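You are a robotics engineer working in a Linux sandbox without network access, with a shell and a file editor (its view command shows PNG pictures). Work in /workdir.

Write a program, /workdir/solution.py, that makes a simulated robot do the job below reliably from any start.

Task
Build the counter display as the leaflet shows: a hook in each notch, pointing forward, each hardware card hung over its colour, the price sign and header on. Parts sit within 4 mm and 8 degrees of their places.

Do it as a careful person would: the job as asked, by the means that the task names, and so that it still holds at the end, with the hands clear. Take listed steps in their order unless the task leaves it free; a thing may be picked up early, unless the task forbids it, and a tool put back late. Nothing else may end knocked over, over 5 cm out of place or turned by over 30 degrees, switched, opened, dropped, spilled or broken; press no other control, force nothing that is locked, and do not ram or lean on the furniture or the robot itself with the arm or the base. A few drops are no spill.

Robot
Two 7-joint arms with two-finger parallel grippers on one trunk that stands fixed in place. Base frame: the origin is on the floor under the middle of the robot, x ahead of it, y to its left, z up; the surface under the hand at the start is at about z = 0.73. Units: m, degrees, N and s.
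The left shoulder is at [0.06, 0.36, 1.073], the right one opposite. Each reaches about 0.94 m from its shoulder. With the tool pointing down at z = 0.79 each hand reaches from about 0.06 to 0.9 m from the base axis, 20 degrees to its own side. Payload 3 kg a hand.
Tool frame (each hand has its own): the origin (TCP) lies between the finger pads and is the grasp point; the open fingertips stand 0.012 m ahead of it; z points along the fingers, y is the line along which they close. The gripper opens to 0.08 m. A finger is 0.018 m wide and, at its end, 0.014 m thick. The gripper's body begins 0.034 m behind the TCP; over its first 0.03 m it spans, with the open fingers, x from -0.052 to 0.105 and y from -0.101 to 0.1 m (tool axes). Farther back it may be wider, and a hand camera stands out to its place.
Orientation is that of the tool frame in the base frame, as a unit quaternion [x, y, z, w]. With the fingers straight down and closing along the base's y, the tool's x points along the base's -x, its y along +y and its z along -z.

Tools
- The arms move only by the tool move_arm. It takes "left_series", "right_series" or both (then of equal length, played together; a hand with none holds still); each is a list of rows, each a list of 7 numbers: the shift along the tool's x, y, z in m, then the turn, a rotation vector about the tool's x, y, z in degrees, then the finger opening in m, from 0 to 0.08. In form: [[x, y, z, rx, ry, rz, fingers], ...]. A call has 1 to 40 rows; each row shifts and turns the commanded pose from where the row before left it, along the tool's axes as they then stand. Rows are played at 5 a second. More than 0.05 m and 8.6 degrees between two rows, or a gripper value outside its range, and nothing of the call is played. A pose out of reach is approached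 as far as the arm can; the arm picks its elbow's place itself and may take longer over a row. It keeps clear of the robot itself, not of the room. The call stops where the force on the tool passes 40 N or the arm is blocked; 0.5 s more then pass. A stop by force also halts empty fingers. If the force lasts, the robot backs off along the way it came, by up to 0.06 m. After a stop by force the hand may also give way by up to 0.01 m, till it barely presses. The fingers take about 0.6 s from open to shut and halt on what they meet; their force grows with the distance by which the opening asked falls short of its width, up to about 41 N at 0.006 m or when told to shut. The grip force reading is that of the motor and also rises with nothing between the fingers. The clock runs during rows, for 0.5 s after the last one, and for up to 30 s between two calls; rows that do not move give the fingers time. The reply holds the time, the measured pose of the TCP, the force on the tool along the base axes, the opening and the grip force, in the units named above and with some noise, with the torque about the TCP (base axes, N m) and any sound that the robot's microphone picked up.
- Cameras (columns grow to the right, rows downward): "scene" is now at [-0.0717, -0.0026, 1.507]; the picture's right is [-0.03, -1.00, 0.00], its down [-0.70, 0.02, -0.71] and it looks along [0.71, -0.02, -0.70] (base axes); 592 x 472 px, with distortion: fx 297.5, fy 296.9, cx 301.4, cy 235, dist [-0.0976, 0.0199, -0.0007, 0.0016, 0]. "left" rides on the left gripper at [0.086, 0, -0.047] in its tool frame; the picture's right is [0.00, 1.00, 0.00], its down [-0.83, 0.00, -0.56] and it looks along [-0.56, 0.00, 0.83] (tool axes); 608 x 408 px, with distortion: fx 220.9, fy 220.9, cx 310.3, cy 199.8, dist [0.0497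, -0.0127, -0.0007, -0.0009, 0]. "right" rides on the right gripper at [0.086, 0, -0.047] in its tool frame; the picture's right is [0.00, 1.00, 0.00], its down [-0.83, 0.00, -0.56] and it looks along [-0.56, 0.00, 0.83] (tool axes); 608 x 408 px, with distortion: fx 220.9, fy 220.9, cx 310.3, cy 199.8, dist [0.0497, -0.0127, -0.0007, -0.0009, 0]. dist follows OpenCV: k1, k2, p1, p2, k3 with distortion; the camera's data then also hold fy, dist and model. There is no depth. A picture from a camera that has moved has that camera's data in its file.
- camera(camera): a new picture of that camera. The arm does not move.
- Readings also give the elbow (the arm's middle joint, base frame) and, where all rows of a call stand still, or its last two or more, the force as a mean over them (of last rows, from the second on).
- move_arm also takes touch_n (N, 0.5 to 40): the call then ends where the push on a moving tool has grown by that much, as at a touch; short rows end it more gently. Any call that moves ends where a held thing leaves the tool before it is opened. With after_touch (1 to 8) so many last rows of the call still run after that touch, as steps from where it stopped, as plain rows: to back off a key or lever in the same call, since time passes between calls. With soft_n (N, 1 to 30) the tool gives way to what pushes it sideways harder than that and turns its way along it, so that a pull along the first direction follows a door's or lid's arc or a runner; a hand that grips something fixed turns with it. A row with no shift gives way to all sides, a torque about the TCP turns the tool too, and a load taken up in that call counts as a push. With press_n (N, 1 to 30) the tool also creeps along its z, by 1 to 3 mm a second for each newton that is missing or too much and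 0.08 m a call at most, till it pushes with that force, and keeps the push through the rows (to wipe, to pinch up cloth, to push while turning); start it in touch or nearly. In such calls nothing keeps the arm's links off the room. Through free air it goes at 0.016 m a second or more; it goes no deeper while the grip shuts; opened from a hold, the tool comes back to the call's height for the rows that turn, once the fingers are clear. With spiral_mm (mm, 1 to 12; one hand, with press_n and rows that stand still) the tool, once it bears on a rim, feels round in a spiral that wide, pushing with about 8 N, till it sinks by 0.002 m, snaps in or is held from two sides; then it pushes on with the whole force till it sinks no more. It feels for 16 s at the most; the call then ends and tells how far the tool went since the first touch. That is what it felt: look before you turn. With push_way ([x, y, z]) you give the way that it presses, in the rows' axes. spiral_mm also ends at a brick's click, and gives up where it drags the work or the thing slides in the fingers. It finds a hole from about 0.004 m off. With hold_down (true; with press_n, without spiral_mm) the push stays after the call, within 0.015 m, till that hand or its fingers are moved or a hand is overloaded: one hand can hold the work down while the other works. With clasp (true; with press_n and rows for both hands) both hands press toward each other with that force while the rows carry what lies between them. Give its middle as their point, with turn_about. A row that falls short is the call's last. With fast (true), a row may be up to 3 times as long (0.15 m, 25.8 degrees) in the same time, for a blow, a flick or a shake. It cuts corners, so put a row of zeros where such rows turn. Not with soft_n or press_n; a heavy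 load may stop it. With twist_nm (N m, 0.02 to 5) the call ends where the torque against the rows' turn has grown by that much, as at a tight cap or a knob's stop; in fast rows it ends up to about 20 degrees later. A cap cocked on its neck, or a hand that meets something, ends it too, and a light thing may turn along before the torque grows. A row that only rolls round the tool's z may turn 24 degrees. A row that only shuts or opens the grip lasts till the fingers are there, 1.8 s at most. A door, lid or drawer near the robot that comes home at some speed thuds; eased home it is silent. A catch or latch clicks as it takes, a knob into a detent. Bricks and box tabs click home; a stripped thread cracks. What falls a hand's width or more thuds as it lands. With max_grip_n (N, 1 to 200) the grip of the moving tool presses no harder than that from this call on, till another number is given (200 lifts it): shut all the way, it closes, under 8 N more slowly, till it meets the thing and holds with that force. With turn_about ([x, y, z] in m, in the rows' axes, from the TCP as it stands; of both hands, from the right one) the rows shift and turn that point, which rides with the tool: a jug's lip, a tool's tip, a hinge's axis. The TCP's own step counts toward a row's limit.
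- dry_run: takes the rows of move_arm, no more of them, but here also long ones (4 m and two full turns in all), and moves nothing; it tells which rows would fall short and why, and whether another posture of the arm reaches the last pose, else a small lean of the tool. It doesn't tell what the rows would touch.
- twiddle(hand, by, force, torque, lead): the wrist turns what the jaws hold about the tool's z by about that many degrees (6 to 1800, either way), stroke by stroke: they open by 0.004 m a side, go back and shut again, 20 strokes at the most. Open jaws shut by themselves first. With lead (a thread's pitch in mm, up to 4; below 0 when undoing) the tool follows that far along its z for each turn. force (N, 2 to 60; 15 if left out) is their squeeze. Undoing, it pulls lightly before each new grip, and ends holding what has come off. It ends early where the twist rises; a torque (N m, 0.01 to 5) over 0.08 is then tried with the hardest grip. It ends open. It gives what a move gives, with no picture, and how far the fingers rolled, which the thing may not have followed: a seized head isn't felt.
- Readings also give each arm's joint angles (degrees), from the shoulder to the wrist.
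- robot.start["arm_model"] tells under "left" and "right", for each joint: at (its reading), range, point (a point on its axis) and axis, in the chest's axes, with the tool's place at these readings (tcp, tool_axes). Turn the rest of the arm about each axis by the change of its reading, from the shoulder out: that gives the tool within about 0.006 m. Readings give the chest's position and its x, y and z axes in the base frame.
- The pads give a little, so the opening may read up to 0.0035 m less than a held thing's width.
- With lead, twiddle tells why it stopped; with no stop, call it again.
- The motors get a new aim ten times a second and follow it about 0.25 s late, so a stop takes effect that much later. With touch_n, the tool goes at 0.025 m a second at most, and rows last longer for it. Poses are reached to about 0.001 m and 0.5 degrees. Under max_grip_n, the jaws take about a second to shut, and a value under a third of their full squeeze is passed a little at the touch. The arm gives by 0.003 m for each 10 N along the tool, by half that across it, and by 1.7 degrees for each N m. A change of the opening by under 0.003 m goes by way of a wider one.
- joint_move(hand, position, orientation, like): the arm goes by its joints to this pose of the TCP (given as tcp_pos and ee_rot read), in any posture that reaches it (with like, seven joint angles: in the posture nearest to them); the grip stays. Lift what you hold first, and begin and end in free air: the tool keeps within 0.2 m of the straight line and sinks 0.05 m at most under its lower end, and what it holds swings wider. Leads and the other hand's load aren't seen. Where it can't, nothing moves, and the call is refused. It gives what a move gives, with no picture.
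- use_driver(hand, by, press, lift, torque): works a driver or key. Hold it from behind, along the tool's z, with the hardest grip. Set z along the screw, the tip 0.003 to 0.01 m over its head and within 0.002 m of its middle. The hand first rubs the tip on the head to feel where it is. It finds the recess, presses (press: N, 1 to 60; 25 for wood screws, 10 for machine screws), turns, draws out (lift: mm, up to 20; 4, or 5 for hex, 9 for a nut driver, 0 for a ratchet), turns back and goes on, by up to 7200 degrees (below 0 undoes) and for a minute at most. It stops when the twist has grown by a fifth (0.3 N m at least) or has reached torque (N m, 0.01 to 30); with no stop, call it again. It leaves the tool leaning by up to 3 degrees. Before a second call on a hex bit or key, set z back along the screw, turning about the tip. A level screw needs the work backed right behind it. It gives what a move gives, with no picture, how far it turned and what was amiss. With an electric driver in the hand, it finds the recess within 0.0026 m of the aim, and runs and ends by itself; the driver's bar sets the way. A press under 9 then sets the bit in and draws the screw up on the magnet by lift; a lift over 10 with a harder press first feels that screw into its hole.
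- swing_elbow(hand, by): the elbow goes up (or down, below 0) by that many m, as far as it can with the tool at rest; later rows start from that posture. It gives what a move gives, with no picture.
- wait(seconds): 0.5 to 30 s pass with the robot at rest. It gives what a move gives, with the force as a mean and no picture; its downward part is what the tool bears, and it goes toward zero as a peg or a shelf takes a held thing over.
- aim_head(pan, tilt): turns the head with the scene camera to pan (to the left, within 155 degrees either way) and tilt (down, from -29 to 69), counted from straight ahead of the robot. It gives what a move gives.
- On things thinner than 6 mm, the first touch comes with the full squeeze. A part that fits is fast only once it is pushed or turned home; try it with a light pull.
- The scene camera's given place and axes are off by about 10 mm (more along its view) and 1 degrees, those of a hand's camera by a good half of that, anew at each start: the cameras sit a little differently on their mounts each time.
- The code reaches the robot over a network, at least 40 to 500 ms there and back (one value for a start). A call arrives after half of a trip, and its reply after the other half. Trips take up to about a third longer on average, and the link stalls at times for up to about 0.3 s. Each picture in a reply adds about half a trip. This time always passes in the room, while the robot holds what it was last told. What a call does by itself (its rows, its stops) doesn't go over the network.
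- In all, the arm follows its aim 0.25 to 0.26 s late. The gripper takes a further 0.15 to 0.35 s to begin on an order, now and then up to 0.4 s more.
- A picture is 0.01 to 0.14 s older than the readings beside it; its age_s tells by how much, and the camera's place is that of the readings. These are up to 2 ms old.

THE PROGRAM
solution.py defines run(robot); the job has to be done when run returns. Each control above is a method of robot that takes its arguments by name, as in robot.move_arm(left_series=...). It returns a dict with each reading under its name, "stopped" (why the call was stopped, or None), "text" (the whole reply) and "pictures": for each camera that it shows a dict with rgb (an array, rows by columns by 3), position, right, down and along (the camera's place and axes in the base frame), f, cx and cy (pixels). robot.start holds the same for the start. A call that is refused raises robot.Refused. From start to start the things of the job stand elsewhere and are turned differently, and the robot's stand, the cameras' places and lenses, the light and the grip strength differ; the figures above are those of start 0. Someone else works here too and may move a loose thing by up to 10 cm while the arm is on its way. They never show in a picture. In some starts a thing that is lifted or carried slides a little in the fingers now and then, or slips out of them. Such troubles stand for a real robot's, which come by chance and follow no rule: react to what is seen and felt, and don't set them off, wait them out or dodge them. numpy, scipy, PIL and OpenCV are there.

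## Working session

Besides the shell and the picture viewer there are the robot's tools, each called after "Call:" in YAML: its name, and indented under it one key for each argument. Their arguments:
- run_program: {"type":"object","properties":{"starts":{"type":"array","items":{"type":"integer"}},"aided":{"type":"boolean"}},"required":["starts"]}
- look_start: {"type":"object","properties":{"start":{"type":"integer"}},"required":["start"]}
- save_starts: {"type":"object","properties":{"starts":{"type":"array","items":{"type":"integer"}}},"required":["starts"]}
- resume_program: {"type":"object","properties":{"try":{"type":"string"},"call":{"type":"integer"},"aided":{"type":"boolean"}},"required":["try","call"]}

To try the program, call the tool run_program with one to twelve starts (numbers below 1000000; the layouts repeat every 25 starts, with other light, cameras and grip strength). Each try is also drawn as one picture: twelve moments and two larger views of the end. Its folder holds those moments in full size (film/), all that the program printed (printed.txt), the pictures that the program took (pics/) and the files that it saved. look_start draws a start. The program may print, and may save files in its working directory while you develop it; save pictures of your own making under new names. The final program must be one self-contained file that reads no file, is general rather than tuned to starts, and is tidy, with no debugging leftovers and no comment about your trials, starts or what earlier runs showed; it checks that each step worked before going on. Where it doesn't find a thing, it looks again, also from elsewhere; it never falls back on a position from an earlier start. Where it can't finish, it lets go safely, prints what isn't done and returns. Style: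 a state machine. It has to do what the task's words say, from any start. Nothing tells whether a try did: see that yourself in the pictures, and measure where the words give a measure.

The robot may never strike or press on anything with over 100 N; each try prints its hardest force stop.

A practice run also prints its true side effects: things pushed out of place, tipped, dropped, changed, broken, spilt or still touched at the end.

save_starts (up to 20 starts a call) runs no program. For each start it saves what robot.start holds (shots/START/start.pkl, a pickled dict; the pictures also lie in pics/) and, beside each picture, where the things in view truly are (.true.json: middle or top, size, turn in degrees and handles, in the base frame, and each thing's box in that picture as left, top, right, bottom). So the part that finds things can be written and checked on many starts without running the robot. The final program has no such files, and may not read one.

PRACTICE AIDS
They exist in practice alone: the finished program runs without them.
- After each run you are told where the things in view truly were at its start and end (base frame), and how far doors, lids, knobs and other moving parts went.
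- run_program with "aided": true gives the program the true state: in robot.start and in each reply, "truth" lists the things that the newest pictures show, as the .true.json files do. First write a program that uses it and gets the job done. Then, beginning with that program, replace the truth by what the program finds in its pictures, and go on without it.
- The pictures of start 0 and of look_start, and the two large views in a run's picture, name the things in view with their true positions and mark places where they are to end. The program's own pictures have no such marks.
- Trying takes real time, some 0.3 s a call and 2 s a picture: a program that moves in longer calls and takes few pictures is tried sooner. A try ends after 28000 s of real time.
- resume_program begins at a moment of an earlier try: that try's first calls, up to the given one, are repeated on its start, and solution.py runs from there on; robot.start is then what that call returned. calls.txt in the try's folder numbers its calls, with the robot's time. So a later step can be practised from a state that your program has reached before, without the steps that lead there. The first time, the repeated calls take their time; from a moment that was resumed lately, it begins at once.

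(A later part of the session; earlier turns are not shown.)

Call:
run_program:
  starts: [108,109,110,111,112,113,114]
  aided: true

```text
start 108: the program ran to its end; ended at 1273 s after 749 calls; force stops 0; side effects: none; picture: runs/016_start108/film.png
truly, at the start (base frame, m): display post middle [0.825, 0.21, 0.835], turned -90.0 degrees; display post middle [0.825, 0.29, 0.835], turned -90.0 degrees; display crossbar middle [0.647, -0.028, 0.76], turned -93.0 degrees; display hook middle [0.675, 0.202, 0.752], turned 71.0 degrees; display hook middle [0.758, 0.29, 0.752], turned 8.0 degrees; display hook middle [0.599, 0.37, 0.752], turned -105.0 degrees; display hook middle [0.784, 0.453, 0.742], turned -83.0 degrees; red hardware card middle [0.904, -0.287, 0.745], turned 127.0 degrees; yellow hardware card middle [0.886, -0.178, 0.747], turned -9.0 degrees; blue hardware card middle [0.895, -0.362, 0.747], turned 134.0 degrees; green hardware card middle [0.548, -0.22, 0.745], turned 91.0 degrees; price sign middle [0.625, -0.33, 0.761], turned -90.0 degrees; header sign middle [0.589, -0.006, 0.773], turned -90.0 degrees; counter display board middle [0.725, -0.03, 0.746], turned -90.0 degrees; display plinth middle [0.787, -0.03, 0.766], turned -90.0 degrees
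truly, at the end (base frame, m): display post middle [0.809, -0.18, 0.852], turned 0.0 degrees; display post middle [0.81, 0.12, 0.851], turned -90.0 degrees; display crossbar middle [0.809, -0.03, 0.918], turned -90.0 degrees; display hook middle [0.78, 0.072, 0.916], turned -90.0 degrees; display hook middle [0.78, 0.004, 0.916], turned -90.0 degrees; display hook middle [0.779, -0.132, 0.916], turned -90.0 degrees; display hook middle [0.78, -0.063, 0.916], turned -90.0 degrees; red hardware card middle [0.772, 0.072, 0.87], turned 95.0 degrees; yellow hardware card middle [0.775, 0.004, 0.87], turned 90.0 degrees; blue hardware card middle [0.772, -0.063, 0.87], turned 90.0 degrees; green hardware card middle [0.773, -0.132, 0.87], turned 89.0 degrees; price sign middle [0.748, -0.031, 0.777], turned -90.0 degrees; header sign middle [0.808, -0.03, 0.959], turned -90.0 degrees
 -0.3] err [-0.6  1.   1.9] (yaw -89.0 tilt 0)
  carry #714 t=1211
    hand #717 1v trust 2.0 g/a 2.3 a 7191 e 0.69/979 d 1.1 slid [ 1.7  0.  -0.3 -0.1 -0.2 -0.2] err [0.3 0.3 1.4] (yaw -90.0 tilt 0)
  watch #717 t=1216
   ! slow joint_move #718 dq 54 extra 1.4 cpu 0.5 w 39
    observer dist 235 elev 32 az -161 along-y 0.81
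    hand #720 2v trust 1.9 g/a 2.5 a 18880 e 0.68/2081 d 1.0 slid [ 1.8  0.2 -0.1 -0.1 -0.2 -0.3] err [0.1 0.1 1.4] (yaw -90.0 tilt 0)
    gauge 2v seat [-0.9  0.6 -0.4  0.  -0.  -0.1] part-seat [ 1.4 -1.4 47.7 -0.   0.2  0.3] d 0.7 err [0.2 0.  1. ] (yaw -90.0 tilt 0)
    hand #724 2v trust 2.1 g/a 2.7 a 17373 e 0.71/2029 d 1.0 slid [ 0.2  0.  -0.3 -0.  -0.1  0. ] err [ 0.2 -0.2  1.5] (yaw -90.0 tilt 0)
    gauge 2v seat [-0.5  0.7 -0.3  0.  -0.  -0.3] part-seat [-1.  -0.2 25.8  0.1  0.2  0.1] d 0.7 err [ 0.3 -0.6  1.3] (yaw -90.0 tilt 0)
    touch #728 short [ 1.  -0.  20.9] F [-1.1  0.3  0.4] [17. -2.  3.]
    hand #730 2v trust 2.1 g/a 2.9 a 15774 e 0.71/1940 d 1.0 slid [ 0.3  0.  -0.6  0.1 -0.   0.1] err [-0.3 -0.   1.6] (yaw -91.0 tilt 0)
    gauge 2v seat [ 1.3 -0.2 -0.   0.  -0.   0.4] part-seat [-1.4  1.2  0.8 -0.1  0.2 -0.9] d 0.7 err [-0.4 -0.1  1.6] (yaw -91.0 tilt 0)
  true_up #730 t=1235
  verify #734 t=1245
    follow #736 header 2v trust 1.0 g/a 2.5 a 12434 e 0.53/1865 d 0.8 moved 1.9 0.7 err [ 1.4  0.2 -0. ] (yaw -90.0 tilt 3)
    gauge 2v seat [-0.2 -0.6 -0.4  0.  -0.   0.5] part-seat [-0.5  1.2 -0.5 -0.1  0.9 -0.7] d 0.5 err [ 1.   0.4 -0.2] (yaw -90.0 tilt 3)
  inspect #736 t=1245
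   ! slow joint_move #737 dq 55 extra 1.9 cpu 0.5 w 39
    follow #747 red card 4v trust 0.7 g/a 1.0 a 3939 e 0.48/946 d 0.8 moved 1.8 3.1 err [0.5 0.8 1.9] (yaw 95.0 tilt 2)
    follow #747 header 4v trust 1.1 g/a 2.6 a 73721 e 0.53/3311 d 0.5 moved 2.1 2.1 err [-0.5  0.5  1.2] (yaw -90.0 tilt 3)
    gauge 4v seat [ 4.6  0.3 -2.  -0.3 -6.7  0.5] part-seat [-5.1  0.3  0.9  3.1  4.6  4.4] d 0.5 err [0.3 0.5 1.6] (yaw 95.0 tilt 2)
    gauge 4v seat [ 4.3  0.9 -1.9  0.8 -6.7  0.2] part-seat [-3.3 -0.8  0.7 -2.   5.8  0.7] d 0.5 err [-1.4 -0.   1.7] (yaw 90.0 tilt 2)
    gauge 4v seat [ 3.7  0.8 -1.6 -0.2 -6.4 -1.1] part-seat [-4.7 -0.2  1.1 -0.3  4.5  1.1] d 0.4 err [-0.5 -0.4  2.3] (yaw 90.0 tilt 2)
    gauge 4v seat [ 2.5  0.1 -0.8  0.2 -5.4  0. ] part-seat [-3.2  0.2 -0.9 -1.4  4.3  0.2] d 0.5 err [-1.1  0.2  1.3] (yaw 89.0 tilt 2)
  finish #747 t=1264
The display is built.
end t=1273 real 1909 cpu 181 mem 405 calls 749 pics 231 troubles 0

start 109: the program ran to its end; ended at 1409 s after 810 calls; force stops 0; side effects: none; picture: runs/016_start109/film.png
truly, at the start (base frame, m): display post middle [0.825, 0.11, 0.835], turned -90.0 degrees; display post middle [0.825, 0.19, 0.835], turned -90.0 degrees; display crossbar middle [0.693, -0.019, 0.758], turned 88.0 degrees; display hook middle [0.558, 0.007, 0.752], turned -172.0 degrees; display hook middle [0.877, 0.16, 0.752], turned 5.0 degrees; display hook middle [0.683, 0.199, 0.752], turned 68.0 degrees; display hook middle [0.609, 0.139, 0.752], turned 86.0 degrees; red hardware card middle [0.895, -0.476, 0.747], turned -145.0 degrees; yellow hardware card middle [0.565, -0.411, 0.747], turned 118.0 degrees; blue hardware card middle [0.628, -0.528, 0.747], turned 144.0 degrees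; green hardware card middle [0.768, -0.506, 0.747], turned 3.0 degrees; price sign middle [0.625, -0.43, 0.761], turned -90.0 degrees; header sign middle [0.6, -0.13, 0.773], turned -90.0 degrees; counter display board middle [0.725, -0.13, 0.746], turned -90.0 degrees; display plinth middle [0.787, -0.13, 0.766], turned -90.0 degrees
truly, at the end (base frame, m): display post middle [0.809, -0.28, 0.851], turned 0.0 degrees; display post middle [0.809, 0.02, 0.852], turned -90.0 degrees; display crossbar middle [0.809, -0.13, 0.918], turned 90.0 degrees; display hook middle [0.78, -0.232, 0.915], turned -90.0 degrees; display hook middle [0.78, -0.029, 0.915], turned -90.0 degrees; display hook middle [0.78, -0.097, 0.915], turned -90.0 degrees; display hook middle [0.78, -0.165, 0.915], turned -90.0 degrees; red hardware card middle [0.775, -0.029, 0.87], turned 90.0 degrees; yellow hardware card middle [0.774, -0.097, 0.87], turned 90.0 degrees; blue hardware card middle [0.773, -0.164, 0.869], turned 88.0 degrees; green hardware card middle [0.773, -0.231, 0.869], turned 92.0 degrees; price sign middle [0.748, -0.131, 0.777], turned -90.0 degrees; header sign middle [0.807, -0.131, 0.959], turned -90.0 degrees
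 0.91
    hand #780 2v trust 2.6 g/a 2.9 a 22343 e 0.78/1114 d 1.3 slid [-0.8  0.1 -0.8 -0.   0.1  0. ] err [-0.5  1.   0.3] (yaw -90.0 tilt 0)
    gauge 2v seat [-0.9  0.1 -0.3  0.  -0.   0.2] part-seat [ 0.5  0.3 47.8 -0.2 -0.1 -0.1] d 0.8 err [-0.5  0.9  0.2] (yaw -90.0 tilt 0)
    hand #786 2v trust 2.2 g/a 3.1 a 23227 e 0.73/1172 d 1.3 slid [ 0.6 -0.  -0.2 -0.  -0.  -0. ] err [-0.3  0.9  0.3] (yaw -90.0 tilt 0)
    gauge 2v seat [-0.2 -0.2 -0.9  0.  -0.   0.2] part-seat [-1.   0.8 26.5  0.1 -0.1  0.3] d 0.8 err [-0.3  1.1  0.2] (yaw -90.0 tilt 0)
    touch #790 short [ 0.9  0.1 20.5] F [-0.8  0.5  1. ] [-17.   4.   0.]
    hand #792 2v trust 2.3 g/a 3.4 a 21943 e 0.73/1158 d 1.3 slid [-0.3 -0.  -0.8  0.  -0.1  0. ] err [-0.3  0.2  1.1] (yaw -90.0 tilt 0)
    gauge 2v seat [-0.   0.1 -0.5  0.  -0.   0.2] part-seat [ 0.8 -0.4  0.8 -0.  -0.  -0. ] d 0.8 err [-0.3  0.2  1. ] (yaw -90.0 tilt 0)
  true_up #792 t=1372
    touch #793 short [-2.8  0.4 -0.7] F [-3.4  0.  -0.2] [ 0. 12.  1.]
  verify #796 t=1382
    follow #798 header 2v trust 1.6 g/a 2.6 a 18729 e 0.63/1456 d 0.8 moved 0.9 2.1 err [4.  1.4 0.3] (yaw -90.0 tilt 4)
    gauge 2v seat [-1.7 -0.2  0.4  0.  -0.   0.3] part-seat [ 1.3  1.2 -0.7  0.2 -1.2  0.2] d 0.5 err [3.5 1.5 0.3] (yaw -90.0 tilt 4)
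  inspect #798 t=1382
   ! slow joint_move #799 dq 84 extra 1.5 cpu 0.4 w 14
    follow #809 red card 4v trust 1.5 g/a 1.3 a 5806 e 0.60/1323 d 0.6 moved 4.9 0.8 err [-0.3  0.5  1.5] (yaw 90.0 tilt 2)
    follow #809 blue card 4v trust 1.4 g/a 1.2 a 5480 e 0.59/1472 d 0.6 moved 2.8 2.9 err [0.  0.2 2.8] (yaw 88.0 tilt 2)
    follow #809 green card 4v trust 1.3 g/a 0.9 a 6184 e 0.63/1653 d 0.5 moved 1.5 2.0 err [ 0.6 -0.1  2.2] (yaw 92.0 tilt 3)
    follow #809 header 4v trust 1.9 g/a 2.4 a 52441 e 0.66/3257 d 0.4 moved 2.1 0.5 err [1.5 1.1 1. ] (yaw -90.0 tilt 4)
    gauge 4v seat [ 3.1  0.6 -1.7  0.9 -6.1  0.1] part-seat [-2.2 -0.5 -0.4 -0.8  4.7  0.3] d 0.4 err [0.1 0.6 0.9] (yaw 90.0 tilt 2)
    gauge 4v seat [ 2.8 -0.3 -1.5 -0.2 -5.9 -0.2] part-seat [-2.3 -0.1 -0.4 -0.6  4.2  0.6] d 0.4 err [0.5 0.2 1.1] (yaw 90.0 tilt 2)
    gauge 4v seat [ 1.7  1.7 -0.4  1.2 -5.2 -0.8] part-seat [-2.5 -1.6 -1.4 -3.   3.1 -0.6] d 0.4 err [ 0.1 -0.3  2.2] (yaw 88.0 tilt 2)
    gauge 4v seat [ 4.8  1.3 -2.5  1.5 -7.7  0.9] part-seat [-4.6 -0.3  0.9 -3.7  5.7  0.8] d 0.4 err [ 0.7 -0.5  2.1] (yaw 92.0 tilt 3)
  finish #809 t=1403
The display is built.
end t=1409 real 2087 cpu 181 mem 405 calls 810 pics 252 troubles 1

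start 110: the program ran to its end; ended at 1108 s after 704 calls; force stops 0; side effects: none; picture: runs/016_start110/film.png
truly, at the start (base frame, m): display post middle [0.825, 0.21, 0.835], turned -90.0 degrees; display post middle [0.825, 0.29, 0.835], turned -90.0 degrees; display crossbar middle [0.665, -0.03, 0.76], turned -90.0 degrees; display hook middle [0.666, 0.464, 0.742], turned 151.0 degrees; display hook middle [0.815, 0.34, 0.752], turned -105.0 degrees; display hook middle [0.637, 0.279, 0.752], turned -15.0 degrees; display hook middle [0.568, 0.265, 0.752], turned 151.0 degrees; red hardware card middle [0.646, -0.408, 0.747], turned 115.0 degrees; yellow hardware card middle [0.879, -0.166, 0.747], turned -176.0 degrees; blue hardware card middle [0.766, -0.36, 0.747], turned 171.0 degrees; green hardware card middle [0.568, -0.221, 0.747], turned -164.0 degrees; price sign middle [0.625, -0.33, 0.761], turned -90.0 degrees; header sign middle [0.606, -0.001, 0.773], turned -95.0 degrees; counter display board middle [0.725, -0.03, 0.746], turned -90.0 degrees; display plinth middle [0.787, -0.03, 0.766], turned -90.0 degrees
truly, at the end (base frame, m): display post middle [0.809, -0.18, 0.852], turned -90.0 degrees; display post middle [0.809, 0.12, 0.852], turned -90.0 degrees; display crossbar middle [0.809, -0.031, 0.918], turned -90.0 degrees; display hook middle [0.779, 0.003, 0.915], turned -90.0 degrees; display hook middle [0.779, 0.071, 0.915], turned -90.0 degrees; display hook middle [0.779, -0.065, 0.915], turned -90.0 degrees; display hook middle [0.779, -0.133, 0.915], turned -90.0 degrees; red hardware card middle [0.774, 0.071, 0.87], turned -92.0 degrees; yellow hardware card middle [0.774, 0.003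, 0.87], turned 88.0 degrees; blue hardware card middle [0.773, -0.065, 0.87], turned 90.0 degrees; green hardware card middle [0.773, -0.133, 0.87], turned 90.0 degrees; price sign middle [0.749, -0.031, 0.777], turned -90.0 degrees; header sign middle [0.807, -0.031, 0.959], turned -90.0 degrees
ach #652 t=1028
    follow #659 header 1v trust 3.0 g/a 4.8 a 8253 e 0.87/273 d 0.6 moved 1.0 0.7 err [-1.   1.1  1.4] (yaw -95.0 tilt 0)
    follow #661 header 2v trust 2.9 g/a 4.8 a 21967 e 0.84/516 d 0.5 moved 0.4 0.1 err [-0.9  1.3  1.2] (yaw -95.0 tilt 0)
    hand #669 1v trust 1.0 g/a 1.2 a 6434 e 0.90/137 d 4.0 slid [ 0.3  0.  -0.4  0.   0.1  0. ] err [0.1 2.1 1.9] (yaw -95.0 tilt 0)
  carry #669 t=1053
    hand #673 1v trust 0.3 g/a 0.5 a 6460 e 0.92/137 d 3.8 slid [ 0.1  0.  -0.4  0.   0.   0. ] err [-0.6  1.5  1.8] (yaw -90.0 tilt 0)
  watch #673 t=1058
    observer dist 242 elev 16 az -179 along-y 0.96
    hand #676 2v trust 1.7 g/a 1.2 a 17790 e 0.77/1045 d 1.4 slid [ 0.1  0.2 -1.2 -0.1 -0.1  0.1] err [0.1 1.  2.5] (yaw -90.0 tilt 0)
    gauge 2v seat [-0.9  0.6 -0.2 -0.  -0.   0.1] part-seat [ 0.3 -0.9 47.5 -0.1  0.1  0.1] d 0.9 err [0.1 1.  2.5] (yaw -90.0 tilt 0)
    hand #679 2v trust 1.7 g/a 1.4 a 17299 e 0.71/1046 d 1.4 slid [-0.  -0.   0.7  0.1  0.1 -0. ] err [-0.2  2.2  1.6] (yaw -90.0 tilt 0)
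    gauge 2v seat [-0.6  0.5 -0.3 -0.  -0.   0.2] part-seat [-0.2 -0.3 25.9 -0.1  0.1 -0.1] d 0.9 err [-0.2  1.4  1.8] (yaw -90.0 tilt 0)
    touch #683 short [-0.7 -0.9 20.6] F [ 0.5 -0.3  0.2] [-2. -1.  0.]
    hand #685 2v trust 2.1 g/a 1.8 a 16908 e 0.71/1034 d 1.4 slid [-0.5 -0.   0.4  0.  -0.  -0. ] err [-0.5  1.5  1.9] (yaw -90.0 tilt 1)
    gauge 2v seat [-0.8  0.3  0.  -0.  -0.   0.1] part-seat [-0.5 -0.6  0.9  0.2 -0.4  0.2] d 0.9 err [-0.6  0.9  2.1] (yaw -90.0 tilt 1)
  true_up #685 t=1073
  verify #689 t=1083
    follow #691 header 2v trust 1.7 g/a 2.9 a 20153 e 0.64/1407 d 0.6 moved 3.0 1.2 err [ 0.1 -0.3  2.7] (yaw -90.0 tilt 4)
    gauge 2v seat [-1.3 -0.5  0.2 -0.  -0.   0. ] part-seat [-1.4 -1.   1.4  0.1 -1.5  0.4] d 0.5 err [-0.  -0.3  2.8] (yaw -90.0 tilt 4)
  inspect #691 t=1083
    gauge 4v seat [ 4.3 -0.5 -1.8  0.  -7.5 -0.5] part-seat [-4.2  0.   0.4 -1.7  6.4 -1.2] d 0.4 err [-1.1  0.9  1.9] (yaw -92.0 tilt 2)
    gauge 4v seat [ 4.2 -1.5 -1.7 -1.8 -7.3 -0.6] part-seat [-4.   1.1  0.6  1.5  6.3 -1.4] d 0.4 err [-1.1  0.9  2.2] (yaw 88.0 tilt 1)
    gauge 4v seat [ 4.8  1.4 -2.3  2.1 -8.   0.3] part-seat [-5.3 -1.7  1.4 -1.9  7.3 -1. ] d 0.4 err [-1.   0.9  2.1] (yaw 90.0 tilt 1)
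    gauge 4v seat [ 4.5 -0.1 -2.   0.7 -7.8  0.1] part-seat [-4.7 -0.4  0.9 -0.4  6.9  0.2] d 0.4 err [-0.8  0.8  2.1] (yaw 90.0 tilt 1)
  finish #702 t=1100
The display is built.
end t=1108 real 1773 cpu 230 mem 378 calls 704 pics 222 troubles 1

start 111: the program ran to its end; ended at 1393 s after 868 calls; force stops 0; side effects: none; picture: runs/016_start111/film.png
truly, at the start (base frame, m): display post middle [0.825, 0.21, 0.835], turned -90.0 degrees; display post middle [0.825, 0.29, 0.835], turned -90.0 degrees; display crossbar middle [0.665, -0.03, 0.76], turned -90.0 degrees; display hook middle [0.538, 0.175, 0.738], turned -96.0 degrees; display hook middle [0.927, 0.273, 0.742], turned -179.0 degrees; display hook middle [0.715, 0.33, 0.752], turned 92.0 degrees; display hook middle [0.651, 0.415, 0.752], turned -109.0 degrees; red hardware card middle [0.639, -0.4, 0.747], turned -79.0 degrees; yellow hardware card middle [0.919, -0.296, 0.74], turned -56.0 degrees; blue hardware card middle [0.761, -0.391, 0.747], turned 172.0 degrees; green hardware card middle [0.59, -0.214, 0.747], turned -180.0 degrees; price sign middle [0.625, -0.33, 0.761], turned -90.0 degrees; header sign middle [0.619, 0.112, 0.773], turned 86.0 degrees; counter display board middle [0.725, -0.03, 0.746], turned -90.0 degrees; display plinth middle [0.787, -0.03, 0.766], turned -90.0 degrees
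truly, at the end (base frame, m): display post middle [0.81, -0.18, 0.851], turned 0.0 degrees; display post middle [0.81, 0.12, 0.851], turned -90.0 degrees; display crossbar middle [0.809, -0.03, 0.918], turned -90.0 degrees; display hook middle [0.78, 0.003, 0.916], turned -90.0 degrees; display hook middle [0.78, 0.071, 0.916], turned -90.0 degrees; display hook middle [0.78, -0.133, 0.916], turned -90.0 degrees; display hook middle [0.78, -0.064, 0.916], turned -90.0 degrees; red hardware card middle [0.775, 0.071, 0.87], turned 88.0 degrees; yellow hardware card middle [0.775, 0.003, 0.87], turned 90.0 degrees; blue hardware card middle [0.774, -0.064, 0.87], turned 89.0 degrees; green hardware card middle [0.775, -0.133, 0.87], turned 91.0 degrees; price sign middle [0.748, -0.03, 0.777], turned -90.0 degrees; header sign middle [0.808, -0.03, 0.959], turned 90.0 degrees
along-y 0.93
    hand #832 2v trust 1.7 g/a 1.5 a 18725 e 0.69/1066 d 1.3 slid [-0.5 -0.1 -0.  -0.   0.2  0.1] err [-0.4  0.3  2. ] (yaw 86.0 tilt 0)
  carry #832 t=1326
    hand #836 1v trust 0.1 g/a 0.3 a 7852 e 0.89/158 d 3.2 slid [-0.5 -0.1 -0.9  0.  -0.3  0.1] err [ 0.2 -0.6  3. ] (yaw 90.0 tilt 0)
  watch #836 t=1335
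    observer dist 242 elev 16 az -179 along-y 0.96
    hand #839 2v trust 1.4 g/a 0.8 a 19666 e 0.77/1083 d 1.3 slid [-0.9 -0.2 -0.1  0.   0.1  0.1] err [0.3 0.  2. ] (yaw 90.0 tilt 0)
    gauge 2v seat [-0.5  0.3  0.5  0.  -0.  -0.1] part-seat [-0.   0.2 46.6  0.1  0.2  0.1] d 0.9 err [ 0.3 -0.   1.8] (yaw 90.0 tilt 0)
    hand #845 2v trust 1.4 g/a 1.1 a 19017 e 0.70/1081 d 1.3 slid [ 0.5 -0.   0.2  0.   0.1  0. ] err [ 0.  -0.6  1.6] (yaw 90.0 tilt 0)
    gauge 2v seat [-0.5  0.4  0.3  0.  -0.  -0.1] part-seat [-1.3 -0.6 25.5 -0.1  0.3  0.1] d 0.9 err [-0.  -0.7  1.6] (yaw 90.0 tilt 0)
    touch #849 short [ 0.8 -0.3 20.3] F [ 0.1  0.4 -0.3] [-6. -1. -1.]
    hand #851 2v trust 1.7 g/a 1.6 a 19029 e 0.68/1021 d 1.4 slid [-0.6  0.   0.3  0.1  0.  -0.1] err [-0.2  0.3  1.8] (yaw 90.0 tilt 0)
    gauge 2v seat [-0.2  0.6  0.3  0.  -0.  -0. ] part-seat [ 0.2 -0.4  0.6  0.1 -0.1  0.1] d 1.0 err [-0.1 -0.3  1.6] (yaw 90.0 tilt 0)
  true_up #851 t=1354
  verify #855 t=1363
    follow #857 header 2v trust 1.3 g/a 3.0 a 20807 e 0.58/1291 d 1.5 moved 1.4 0.5 err [ 0.3 -0.1  1.2] (yaw 90.0 tilt 2)
    gauge 2v seat [-0.5  0.6 -0.3  0.  -0.  -0.1] part-seat [-2.1 -0.3  0.9  0.  -1.3  0. ] d 0.6 err [-0.8 -0.2  1.4] (yaw 90.0 tilt 2)
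  inspect #857 t=1363
    follow #867 price sign 4v trust 1.5 g/a 3.6 a 2475 e 0.62/566 d 0.9 moved 2.1 1.2 err [-0.  -0.8  0.1] (yaw -90.0 tilt 0)
    follow #867 blue card 4v trust 1.3 g/a 1.3 a 6134 e 0.55/1680 d 0.6 moved 2.8 0.4 err [-0.2 -0.3  1.9] (yaw 89.0 tilt 2)
    gauge 4v seat [ 3.2 -0.9 -1.   0.2 -4.3  0.2] part-seat [-2.1  0.  -0.4 -0.3  3.3 -2.3] d 0.4 err [-0.7 -0.4  1.8] (yaw 88.0 tilt 2)
    gauge 4v seat [ 4.  -0.1 -1.4  0.9 -5.6 -0.2] part-seat [-2.7 -0.4  0.5 -1.7  4.5  0.3] d 0.4 err [-0.9 -0.   2.2] (yaw 90.0 tilt 2)
    gauge 4v seat [ 4.4  0.4 -1.7  1.  -6.1 -0.3] part-seat [-3.3 -0.8  0.7 -1.9  4.3 -0.5] d 0.4 err [-0.1 -0.8  2. ] (yaw 89.0 tilt 2)
    gauge 4v seat [ 5.  -1.4 -1.9  0.3 -7.1  0.1] part-seat [-3.3 -0.1  1.3  0.6  5.5  0.1] d 0.4 err [-0.9 -1.   2.4] (yaw 91.0 tilt 2)
  finish #867 t=1386
The display is built.
end t=1393 real 2166 cpu 220 mem 405 calls 868 pics 278 troubles 0

start 112: the program ran to its end; ended at 1286 s after 808 calls; force stops 0; side effects: none; picture: runs/016_start112/film.png
truly, at the start (base frame, m): display post middle [0.825, 0.11, 0.835], turned -90.0 degrees; display post middle [0.825, 0.19, 0.835], turned -90.0 degrees; display crossbar middle [0.665, -0.13, 0.76], turned -90.0 degrees; display hook middle [0.821, 0.305, 0.752], turned 146.0 degrees; display hook middle [0.672, 0.217, 0.752], turned 168.0 degrees; display hook middle [0.712, 0.374, 0.742], turned 169.0 degrees; display hook middle [0.6, 0.175, 0.752], turned -35.0 degrees; red hardware card middle [0.577, -0.452, 0.747], turned 0.0 degrees; yellow hardware card middle [0.628, -0.54, 0.747], turned -23.0 degrees; blue hardware card middle [0.888, -0.382, 0.747], turned 120.0 degrees; green hardware card middle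 [0.635, -0.356, 0.747], turned -131.0 degrees; price sign middle [0.625, -0.43, 0.761], turned -90.0 degrees; header sign middle [0.536, -0.149, 0.763], turned 91.0 degrees; counter display board middle [0.725, -0.13, 0.746], turned -90.0 degrees; display plinth middle [0.787, -0.13, 0.766], turned -90.0 degrees
truly, at the end (base frame, m): display post middle [0.809, -0.28, 0.852], turned 0.0 degrees; display post middle [0.81, 0.02, 0.851], turned -90.0 degrees; display crossbar middle [0.809, -0.131, 0.918], turned -90.0 degrees; display hook middle [0.78, -0.029, 0.915], turned -90.0 degrees; display hook middle [0.78, -0.233, 0.915], turned -90.0 degrees; display hook middle [0.78, -0.097, 0.915], turned -90.0 degrees; display hook middle [0.78, -0.164, 0.915], turned -90.0 degrees; red hardware card middle [0.773, -0.029, 0.869], turned 89.0 degrees; yellow hardware card middle [0.776, -0.098, 0.87], turned 91.0 degrees; blue hardware card middle [0.774, -0.164, 0.87], turned 90.0 degrees; green hardware card middle [0.774, -0.233, 0.87], turned 90.0 degrees; price sign middle [0.748, -0.13, 0.777], turned -90.0 degrees; header sign middle [0.807, -0.131, 0.959], turned -90.0 degrees
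)
    hand #768 1v trust 2.5 g/a 2.3 a 8449 e 0.87/263 d 1.9 slid [ 0.1  0.  -0.4 -0.  -0.3  0.1] err [0.2 1.2 0.4] (yaw 91.0 tilt 0)
  carry #768 t=1211
    hand #774 1v trust 2.1 g/a 3.5 a 8220 e 0.73/275 d 4.1 slid [-0.9  0.   1.4 -0.  -0.2  0.1] err [ 0.3 -1.8 -1. ] (yaw -90.0 tilt 0)
    hand #774 1v trust 2.1 g/a 3.3 a 8372 e 0.74/270 d 4.0 slid [ 0.2  0.  -0.6 -0.  -0.   0. ] err [ 0.3 -1.8 -0.5] (yaw -90.0 tilt 0)
  watch #774 t=1220
    observer dist 242 elev 16 az 159 along-y 0.90
    hand #777 2v trust 2.2 g/a 2.8 a 20474 e 0.73/1305 d 1.3 slid [ 0.8  0.2 -1.2  0.3  0.1  0.1] err [ 0.3 -1.3  0.9] (yaw -90.0 tilt 0)
    gauge 2v seat [-1.6 -1.3 -0.7  0.  -0.   0.4] part-seat [ 1.1  1.5 48.8 -0.   0.1 -0.4] d 0.7 err [ 0.4 -0.5  0.7] (yaw -90.0 tilt 0)
    hand #783 2v trust 1.9 g/a 3.2 a 19480 e 0.67/1252 d 1.4 slid [-0.1 -0.   0.8 -0.1 -0.1  0.1] err [-0.3 -0.8 -0.2] (yaw -90.0 tilt 0)
    gauge 2v seat [-1.2  0.  -0.9  0.  -0.  -0.3] part-seat [-0.  -2.2 25.6 -0.1  0.1  0.8] d 0.7 err [-0.3 -0.9  0.4] (yaw -90.0 tilt 0)
    touch #787 short [ 1.  -1.2 21. ] F [0.  0.1 0.6] [-8. -6. -1.]
    hand #789 2v trust 1.7 g/a 3.6 a 16227 e 0.64/994 d 1.3 slid [-0.6 -0.  -0.6 -0.  -0.1 -0.1] err [-0.2 -1.6  1.2] (yaw -90.0 tilt 0)
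    gauge 2v seat [-0.3 -0.4 -0.4  0.  -0.   0.1] part-seat [ 0.2 -0.5  0.6 -0.  -0.2 -0.1] d 0.8 err [-0.2 -0.6  0.9] (yaw -90.0 tilt 0)
  true_up #789 t=1240
  verify #793 t=1251
    follow #795 header 2v trust 1.1 g/a 2.2 a 16587 e 0.54/2021 d 1.3 moved 3.9 3.5 err [ 0.2 -1.4  3. ] (yaw -90.0 tilt 4)
    gauge 2v seat [-0.6 -0.8  0.1  0.  -0.   0.2] part-seat [-2.1 -0.1  2.1  0.6 -3.5 -0.3] d 0.5 err [ 0.2 -0.6  2.8] (yaw -90.0 tilt 4)
  inspect #795 t=1251
    follow #807 red card 4v trust 0.8 g/a 1.9 a 5326 e 0.40/1370 d 0.6 moved 1.1 0.6 err [-0.5 -0.5  3. ] (yaw 89.0 tilt 2)
    gauge 4v seat [ 2.5 -0.5  0.   0.8 -4.3 -0.1] part-seat [-3.1 -0.8 -1.8 -0.4  3.  -0.9] d 0.4 err [-0.3 -0.9  2.2] (yaw 89.0 tilt 2)
    gauge 4v seat [ 4.2 -0.9 -2.   0.5 -6.7  0. ] part-seat [-2.4 -1.1  0.1  3.8  5.8  0.1] d 0.4 err [-1.2 -0.6  1.1] (yaw 91.0 tilt 5)
    gauge 4v seat [ 4.2  1.6 -1.6  2.8 -6.8  0.7] part-seat [-3.2 -1.7  0.1 -3.1  5.5 -0.8] d 0.4 err [-0.2 -0.7  1.3] (yaw 90.0 tilt 2)
    gauge 4v seat [ 4.5 -1.3 -1.3 -0.1 -7.6  0.2] part-seat [-3.7  0.2 -0.3  0.3  6.4 -0.7] d 0.5 err [-0.6 -0.8  1.3] (yaw 90.0 tilt 2)
  finish #807 t=1280
The display is built.
end t=1286 real 1939 cpu 175 mem 378 calls 808 pics 249 troubles 2

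start 113: the program ran to its end; ended at 1306 s after 807 calls; force stops 0; side effects: none; picture: runs/016_start113/film.png
truly, at the start (base frame, m): display post middle [0.825, 0.21, 0.835], turned -90.0 degrees; display post middle [0.825, 0.29, 0.835], turned -90.0 degrees; display crossbar middle [0.665, -0.03, 0.76], turned -90.0 degrees; display hook middle [0.659, 0.438, 0.738], turned 163.0 degrees; display hook middle [0.775, 0.261, 0.752], turned -2.0 degrees; display hook middle [0.718, 0.181, 0.752], turned 70.0 degrees; display hook middle [0.835, 0.341, 0.752], turned 86.0 degrees; red hardware card middle [0.586, -0.304, 0.786], turned -42.0 degrees; yellow hardware card middle [0.92, -0.321, 0.737], turned 179.0 degrees; blue hardware card middle [0.858, -0.309, 0.747], turned -15.0 degrees; green hardware card middle [0.595, -0.242, 0.747], turned -173.0 degrees; price sign middle [0.625, -0.33, 0.761], turned -90.0 degrees; header sign middle [0.6, -0.03, 0.773], turned -90.0 degrees; counter display board middle [0.725, -0.03, 0.746], turned -90.0 degrees; display plinth middle [0.787, -0.03, 0.766], turned -90.0 degrees
truly, at the end (base frame, m): display post middle [0.809, -0.18, 0.852], turned -90.0 degrees; display post middle [0.809, 0.12, 0.852], turned -90.0 degrees; display crossbar middle [0.809, -0.03, 0.918], turned -90.0 degrees; display hook middle [0.78, 0.072, 0.915], turned -90.0 degrees; display hook middle [0.779, -0.064, 0.915], turned -90.0 degrees; display hook middle [0.779, -0.131, 0.915], turned -90.0 degrees; display hook middle [0.779, 0.004, 0.915], turned -90.0 degrees; red hardware card middle [0.773, 0.072, 0.869], turned -92.0 degrees; yellow hardware card middle [0.774, 0.004, 0.87],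 turned 89.0 degrees; blue hardware card middle [0.774, -0.064, 0.87], turned 89.0 degrees; green hardware card middle [0.772, -0.131, 0.869], turned 90.0 degrees; price sign middle [0.748, -0.03, 0.777], turned -90.0 degrees; header sign middle [0.807, -0.03, 0.959], turned -90.0 degrees
 #773 1v trust 1.7 g/a 1.6 a 14796 e 0.78/339 d 1.1 slid [ 1.1  0.   0.1 -0.  -0.4  0. ] err [0.2 1.4 1.1] (yaw -90.0 tilt 0)
  watch #773 t=1256
    observer dist 238 elev 31 az -179 along-y 0.85
    hand #776 2v trust 1.8 g/a 2.2 a 27743 e 0.65/1496 d 1.0 slid [ 0.2  0.   0.9  0.1 -0.4  0.1] err [-0.1  1.2  1.1] (yaw -90.0 tilt 0)
    gauge 2v seat [-1.7 -0.5 -0.8 -0.  -0.   0.3] part-seat [ 0.7  0.6 48.4 -0.2 -0.1 -0.2] d 0.7 err [-0.1  1.3  1.6] (yaw -90.0 tilt 0)
    hand #782 2v trust 2.0 g/a 2.3 a 26221 e 0.69/1434 d 1.0 slid [ 0.5  0.  -0.1  0.1  0.   0. ] err [0.5 1.  0.7] (yaw -90.0 tilt 0)
    gauge 2v seat [-1.3 -0.3 -0.8 -0.  -0.   0.3] part-seat [-1.2 -0.1 26.6 -0.1  0.  -0.2] d 0.7 err [0.4 0.7 0.8] (yaw -90.0 tilt 0)
    touch #786 short [ 0.7  0.7 21.1] F [ 0.1 -0.3  1.4] [-1. -2.  1.]
    hand #788 2v trust 2.0 g/a 2.4 a 24828 e 0.68/1351 d 1.0 slid [ 0.3 -0.  -0.5 -0.1  0.  -0. ] err [0.  2.1 1.5] (yaw -90.0 tilt 0)
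    gauge 2v seat [-0.8  0.  -0.4 -0.  -0.   0.3] part-seat [-0.1  0.2  1.  -0.1 -0.1 -0.1] d 0.8 err [-0.1  1.4  1.6] (yaw -90.0 tilt 0)
  true_up #788 t=1274
  verify #792 t=1284
    follow #794 header 2v trust 2.1 g/a 3.1 a 14601 e 0.70/1383 d 0.8 moved 1.4 3.5 err [0.7 0.5 1. ] (yaw -90.0 tilt 4)
    gauge 2v seat [-0.7 -0.  -1.2 -0.  -0.  -0. ] part-seat [-1.6  0.5  1.4 -0.2 -3.5 -0. ] d 0.6 err [0.5 0.6 1.3] (yaw -90.0 tilt 4)
  inspect #794 t=1284
   ! slow joint_move #795 dq 59 extra 1.6 cpu 0.5 w 39
    follow #805 yellow card 4v trust 1.5 g/a 1.4 a 3368 e 0.58/1209 d 0.6 moved 1.7 1.4 err [-0.4  0.4  1.7] (yaw 89.0 tilt 2)
    follow #805 blue card 4v trust 0.6 g/a 0.9 a 4174 e 0.49/1369 d 0.6 moved 1.9 0.9 err [-0.9  0.5  1.4] (yaw 89.0 tilt 2)
    follow #805 green card 4v trust 0.6 g/a 0.8 a 5462 e 0.50/1704 d 0.6 moved 1.3 1.6 err [-0.9 -0.4  2.2] (yaw 90.0 tilt 2)
    gauge 4v seat [ 2.4  2.4 -0.3  2.3 -4.1 -1.7] part-seat [-3.  -2.2 -1.4 -3.4  2.8 -0.5] d 0.5 err [-0.5  0.6  2.6] (yaw -92.0 tilt 2)
    gauge 4v seat [ 4.7 -0.4 -2.5 -0.3 -7.2 -0.4] part-seat [-3.8  0.1  1.   0.   6.4 -0. ] d 0.5 err [-0.3 -0.1  1.7] (yaw 89.0 tilt 2)
    gauge 4v seat [ 4.1 -0.3 -2.5 -0.6 -6.5  0.1] part-seat [-3.8 -0.   0.7 -0.2  5.2 -1.2] d 0.5 err [-1.  -0.1  1.3] (yaw 89.0 tilt 2)
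    gauge 4v seat [ 4.3  1.4 -2.1  0.5 -6.8 -0.7] part-seat [-5.2 -1.1  0.4 -0.4  4.7  2.4] d 0.4 err [-0.4 -0.4  2.3] (yaw 90.0 tilt 2)
  finish #805 t=1298
The display is built.
end t=1305 real 2050 cpu 206 mem 379 calls 807 pics 251 troubles 0

start 114: the program ran to its end; ended at 1424 s after 793 calls; force stops 0; side effects: none; picture: runs/016_start114/film.png
truly, at the start (base frame, m): display post middle [0.825, 0.11, 0.835], turned -90.0 degrees; display post middle [0.825, 0.19, 0.835], turned -90.0 degrees; display crossbar middle [0.665, -0.13, 0.76], turned -90.0 degrees; display hook middle [0.603, 0.128, 0.752], turned -106.0 degrees; display hook middle [0.834, 0.265, 0.752], turned -77.0 degrees; display hook middle [0.675, 0.189, 0.752], turned 8.0 degrees; display hook middle [0.664, 0.267, 0.752], turned 77.0 degrees; red hardware card middle [0.752, -0.505, 0.747], turned 167.0 degrees; yellow hardware card middle [0.872, -0.356, 0.747], turned 152.0 degrees; blue hardware card middle [0.551, -0.356, 0.747], turned 96.0 degrees; green hardware card middle [0.582, -0.42, 0.747], turned 8.0 degrees; price sign middle [0.625, -0.43, 0.761], turned -90.0 degrees; header sign middle [0.601, -0.096, 0.773], turned -96.0 degrees; counter display board middle [0.725, -0.13, 0.746], turned -90.0 degrees; display plinth middle [0.787, -0.13, 0.766], turned -90.0 degrees
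truly, at the end (base frame, m): display post middle [0.809, -0.28, 0.852], turned -90.0 degrees; display post middle [0.809, 0.02, 0.852], turned -90.0 degrees; display crossbar middle [0.809, -0.13, 0.919], turned -90.0 degrees; display hook middle [0.779, -0.232, 0.915], turned -90.0 degrees; display hook middle [0.779, -0.096, 0.915], turned -90.0 degrees; display hook middle [0.779, -0.164, 0.915], turned -90.0 degrees; display hook middle [0.779, -0.029, 0.915], turned -90.0 degrees; red hardware card middle [0.774, -0.029, 0.87], turned 90.0 degrees; yellow hardware card middle [0.773, -0.096, 0.869], turned 90.0 degrees; blue hardware card middle [0.773, -0.164, 0.869], turned 91.0 degrees; green hardware card middle [0.774, -0.232, 0.87], turned 89.0 degrees; price sign middle [0.748, -0.13, 0.777], turned -90.0 degrees; header sign middle [0.807, -0.131, 0.959], turned -90.0 degrees
 [ 0.6 -0.2 -1.   0.1  0.1  0.1] err [0.2 0.2 1.7] (yaw -91.0 tilt 0)
    gauge 2v seat [-0.6  0.6  0.3  0.  -0.  -0.4] part-seat [ 1.  -0.  45.5 -0.1 -0.2 -0.2] d 0.8 err [0.3 0.8 0.9] (yaw -91.0 tilt 0)
    hand #769 2v trust 1.8 g/a 1.1 a 20283 e 0.80/959 d 1.1 slid [-0.3 -0.  -0.6 -0.  -0.2 -0.1] err [0.3 0.8 1.4] (yaw -90.0 tilt 0)
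    gauge 2v seat [-0.6  0.5  0.3  0.  -0.  -0.3] part-seat [ 0.2  0.2 26.2 -0.1  0.3 -0. ] d 0.8 err [0.3 0.8 0.6] (yaw -90.0 tilt 0)
    touch #773 short [-0.   0.8 20.4] F [ 0.1 -0.2  1.5] [-10.  -5.   1.]
    hand #775 2v trust 2.7 g/a 2.0 a 21008 e 0.81/1233 d 1.2 slid [ 1.7  0.  -0.2 -0.  -0.1  0.1] err [-0.1 -0.8  0. ] (yaw -90.0 tilt 0)
    hand #775 2v trust 2.7 g/a 2.0 a 21934 e 0.81/1251 d 1.2 slid [ 0.7  0.   1.5  0.  -0.1 -0. ] err [-0.1 -0.2 -1.4] (yaw -90.0 tilt 0)
    gauge 2v seat [-0.3  0.3 -0.8  0.  -0.  -0.3] part-seat [-0.6  0.1  0.1 -0.1  0.3  0. ] d 0.9 err [-0.1 -0.4 -0.5] (yaw -90.0 tilt 0)
  true_up #775 t=1383
  verify #779 t=1394
    follow #781 header 2v trust 2.1 g/a 3.1 a 23518 e 0.70/1497 d 0.7 moved 3.0 0.8 err [ 2.3 -1.5  1.3] (yaw -90.0 tilt 4)
    gauge 2v seat [-0.4 -0.1  1.1  0.  -0.  -0.2] part-seat [-1.1 -1.   0.6 -0.1  0.5  0.3] d 0.6 err [ 2.3 -0.9  1.9] (yaw -90.0 tilt 4)
  inspect #781 t=1394
   ! slow joint_move #782 dq 86 extra 1.4 cpu 0.4 w 14
    follow #791 red card 4v trust 1.1 g/a 2.2 a 3746 e 0.45/879 d 0.7 moved 2.5 0.7 err [ 0.1 -0.1  0.6] (yaw 90.0 tilt 1)
    follow #791 yellow card 4v trust 1.0 g/a 2.0 a 4412 e 0.44/1115 d 0.6 moved 1.7 0.8 err [-0.4  0.   2. ] (yaw 90.0 tilt 1)
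    follow #791 blue card 4v trust 0.8 g/a 1.5 a 6634 e 0.41/1510 d 0.6 moved 0.6 2.0 err [0.3 0.5 1.5] (yaw 91.0 tilt 2)
    follow #791 green card 4v trust 1.0 g/a 1.4 a 5268 e 0.46/1145 d 0.6 moved 0.9 1.3 err [-0.3 -0.9  0.9] (yaw 89.0 tilt 1)
    gauge 4v seat [ 4.4  0.1 -3.   0.6 -8.  -0.4] part-seat [-3.8 -0.8  1.2  0.2  6.7  0. ] d 0.5 err [ 0.2 -0.4  0.4] (yaw 90.0 tilt 1)
    gauge 4v seat [ 2.   1.1 -1.3  1.1 -4.9  0.5] part-seat [-3.5 -0.9 -0.6 -1.2  4.4 -0.6] d 0.5 err [-0.6 -0.6  1.6] (yaw 90.0 tilt 1)
    gauge 4v seat [ 3.8  0.4 -2.7 -0.2 -7.4  0.2] part-seat [-4.3  0.4  0.8  2.2  5.5  2.3] d 0.5 err [ 0.2 -0.   1.4] (yaw 91.0 tilt 2)
    gauge 4v seat [ 3.3 -0.  -2.1  0.  -6.7 -0.4] part-seat [-3.6 -0.2  0.7 -0.6  5.9 -0.6] d 0.5 err [-0.5 -1.   1. ] (yaw 89.0 tilt 1)
  finish #791 t=1416
The display is built.
end t=1424 real 2101 cpu 212 mem 433 calls 793 pics 250 troubles 2
```

```bash
cd /workdir; ls runs | tail -12; cat dev/sm.sh
```

```text
016_start108
016_start109
016_start110
016_start111
016_start112
016_start113
016_start114
keep_bar_behind
mock0_0
mock10_4
mock13_3
mock18_0
#!/bin/sh
grep -v "^    gauge\|^    hand\|^    follow\|^  \(approach\|carry\|watch\|verify\|set_down\|board\)\|observer dist\|    touch" "$1/printed.txt" | sed 's/ (tilt \([0-9]*\) az \([-0-9]*\) cam [-+.0-9]*)/ <\1,\2>/g; s/ cpu [0-9]*$//' | cut -c1-${2:-170}
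```

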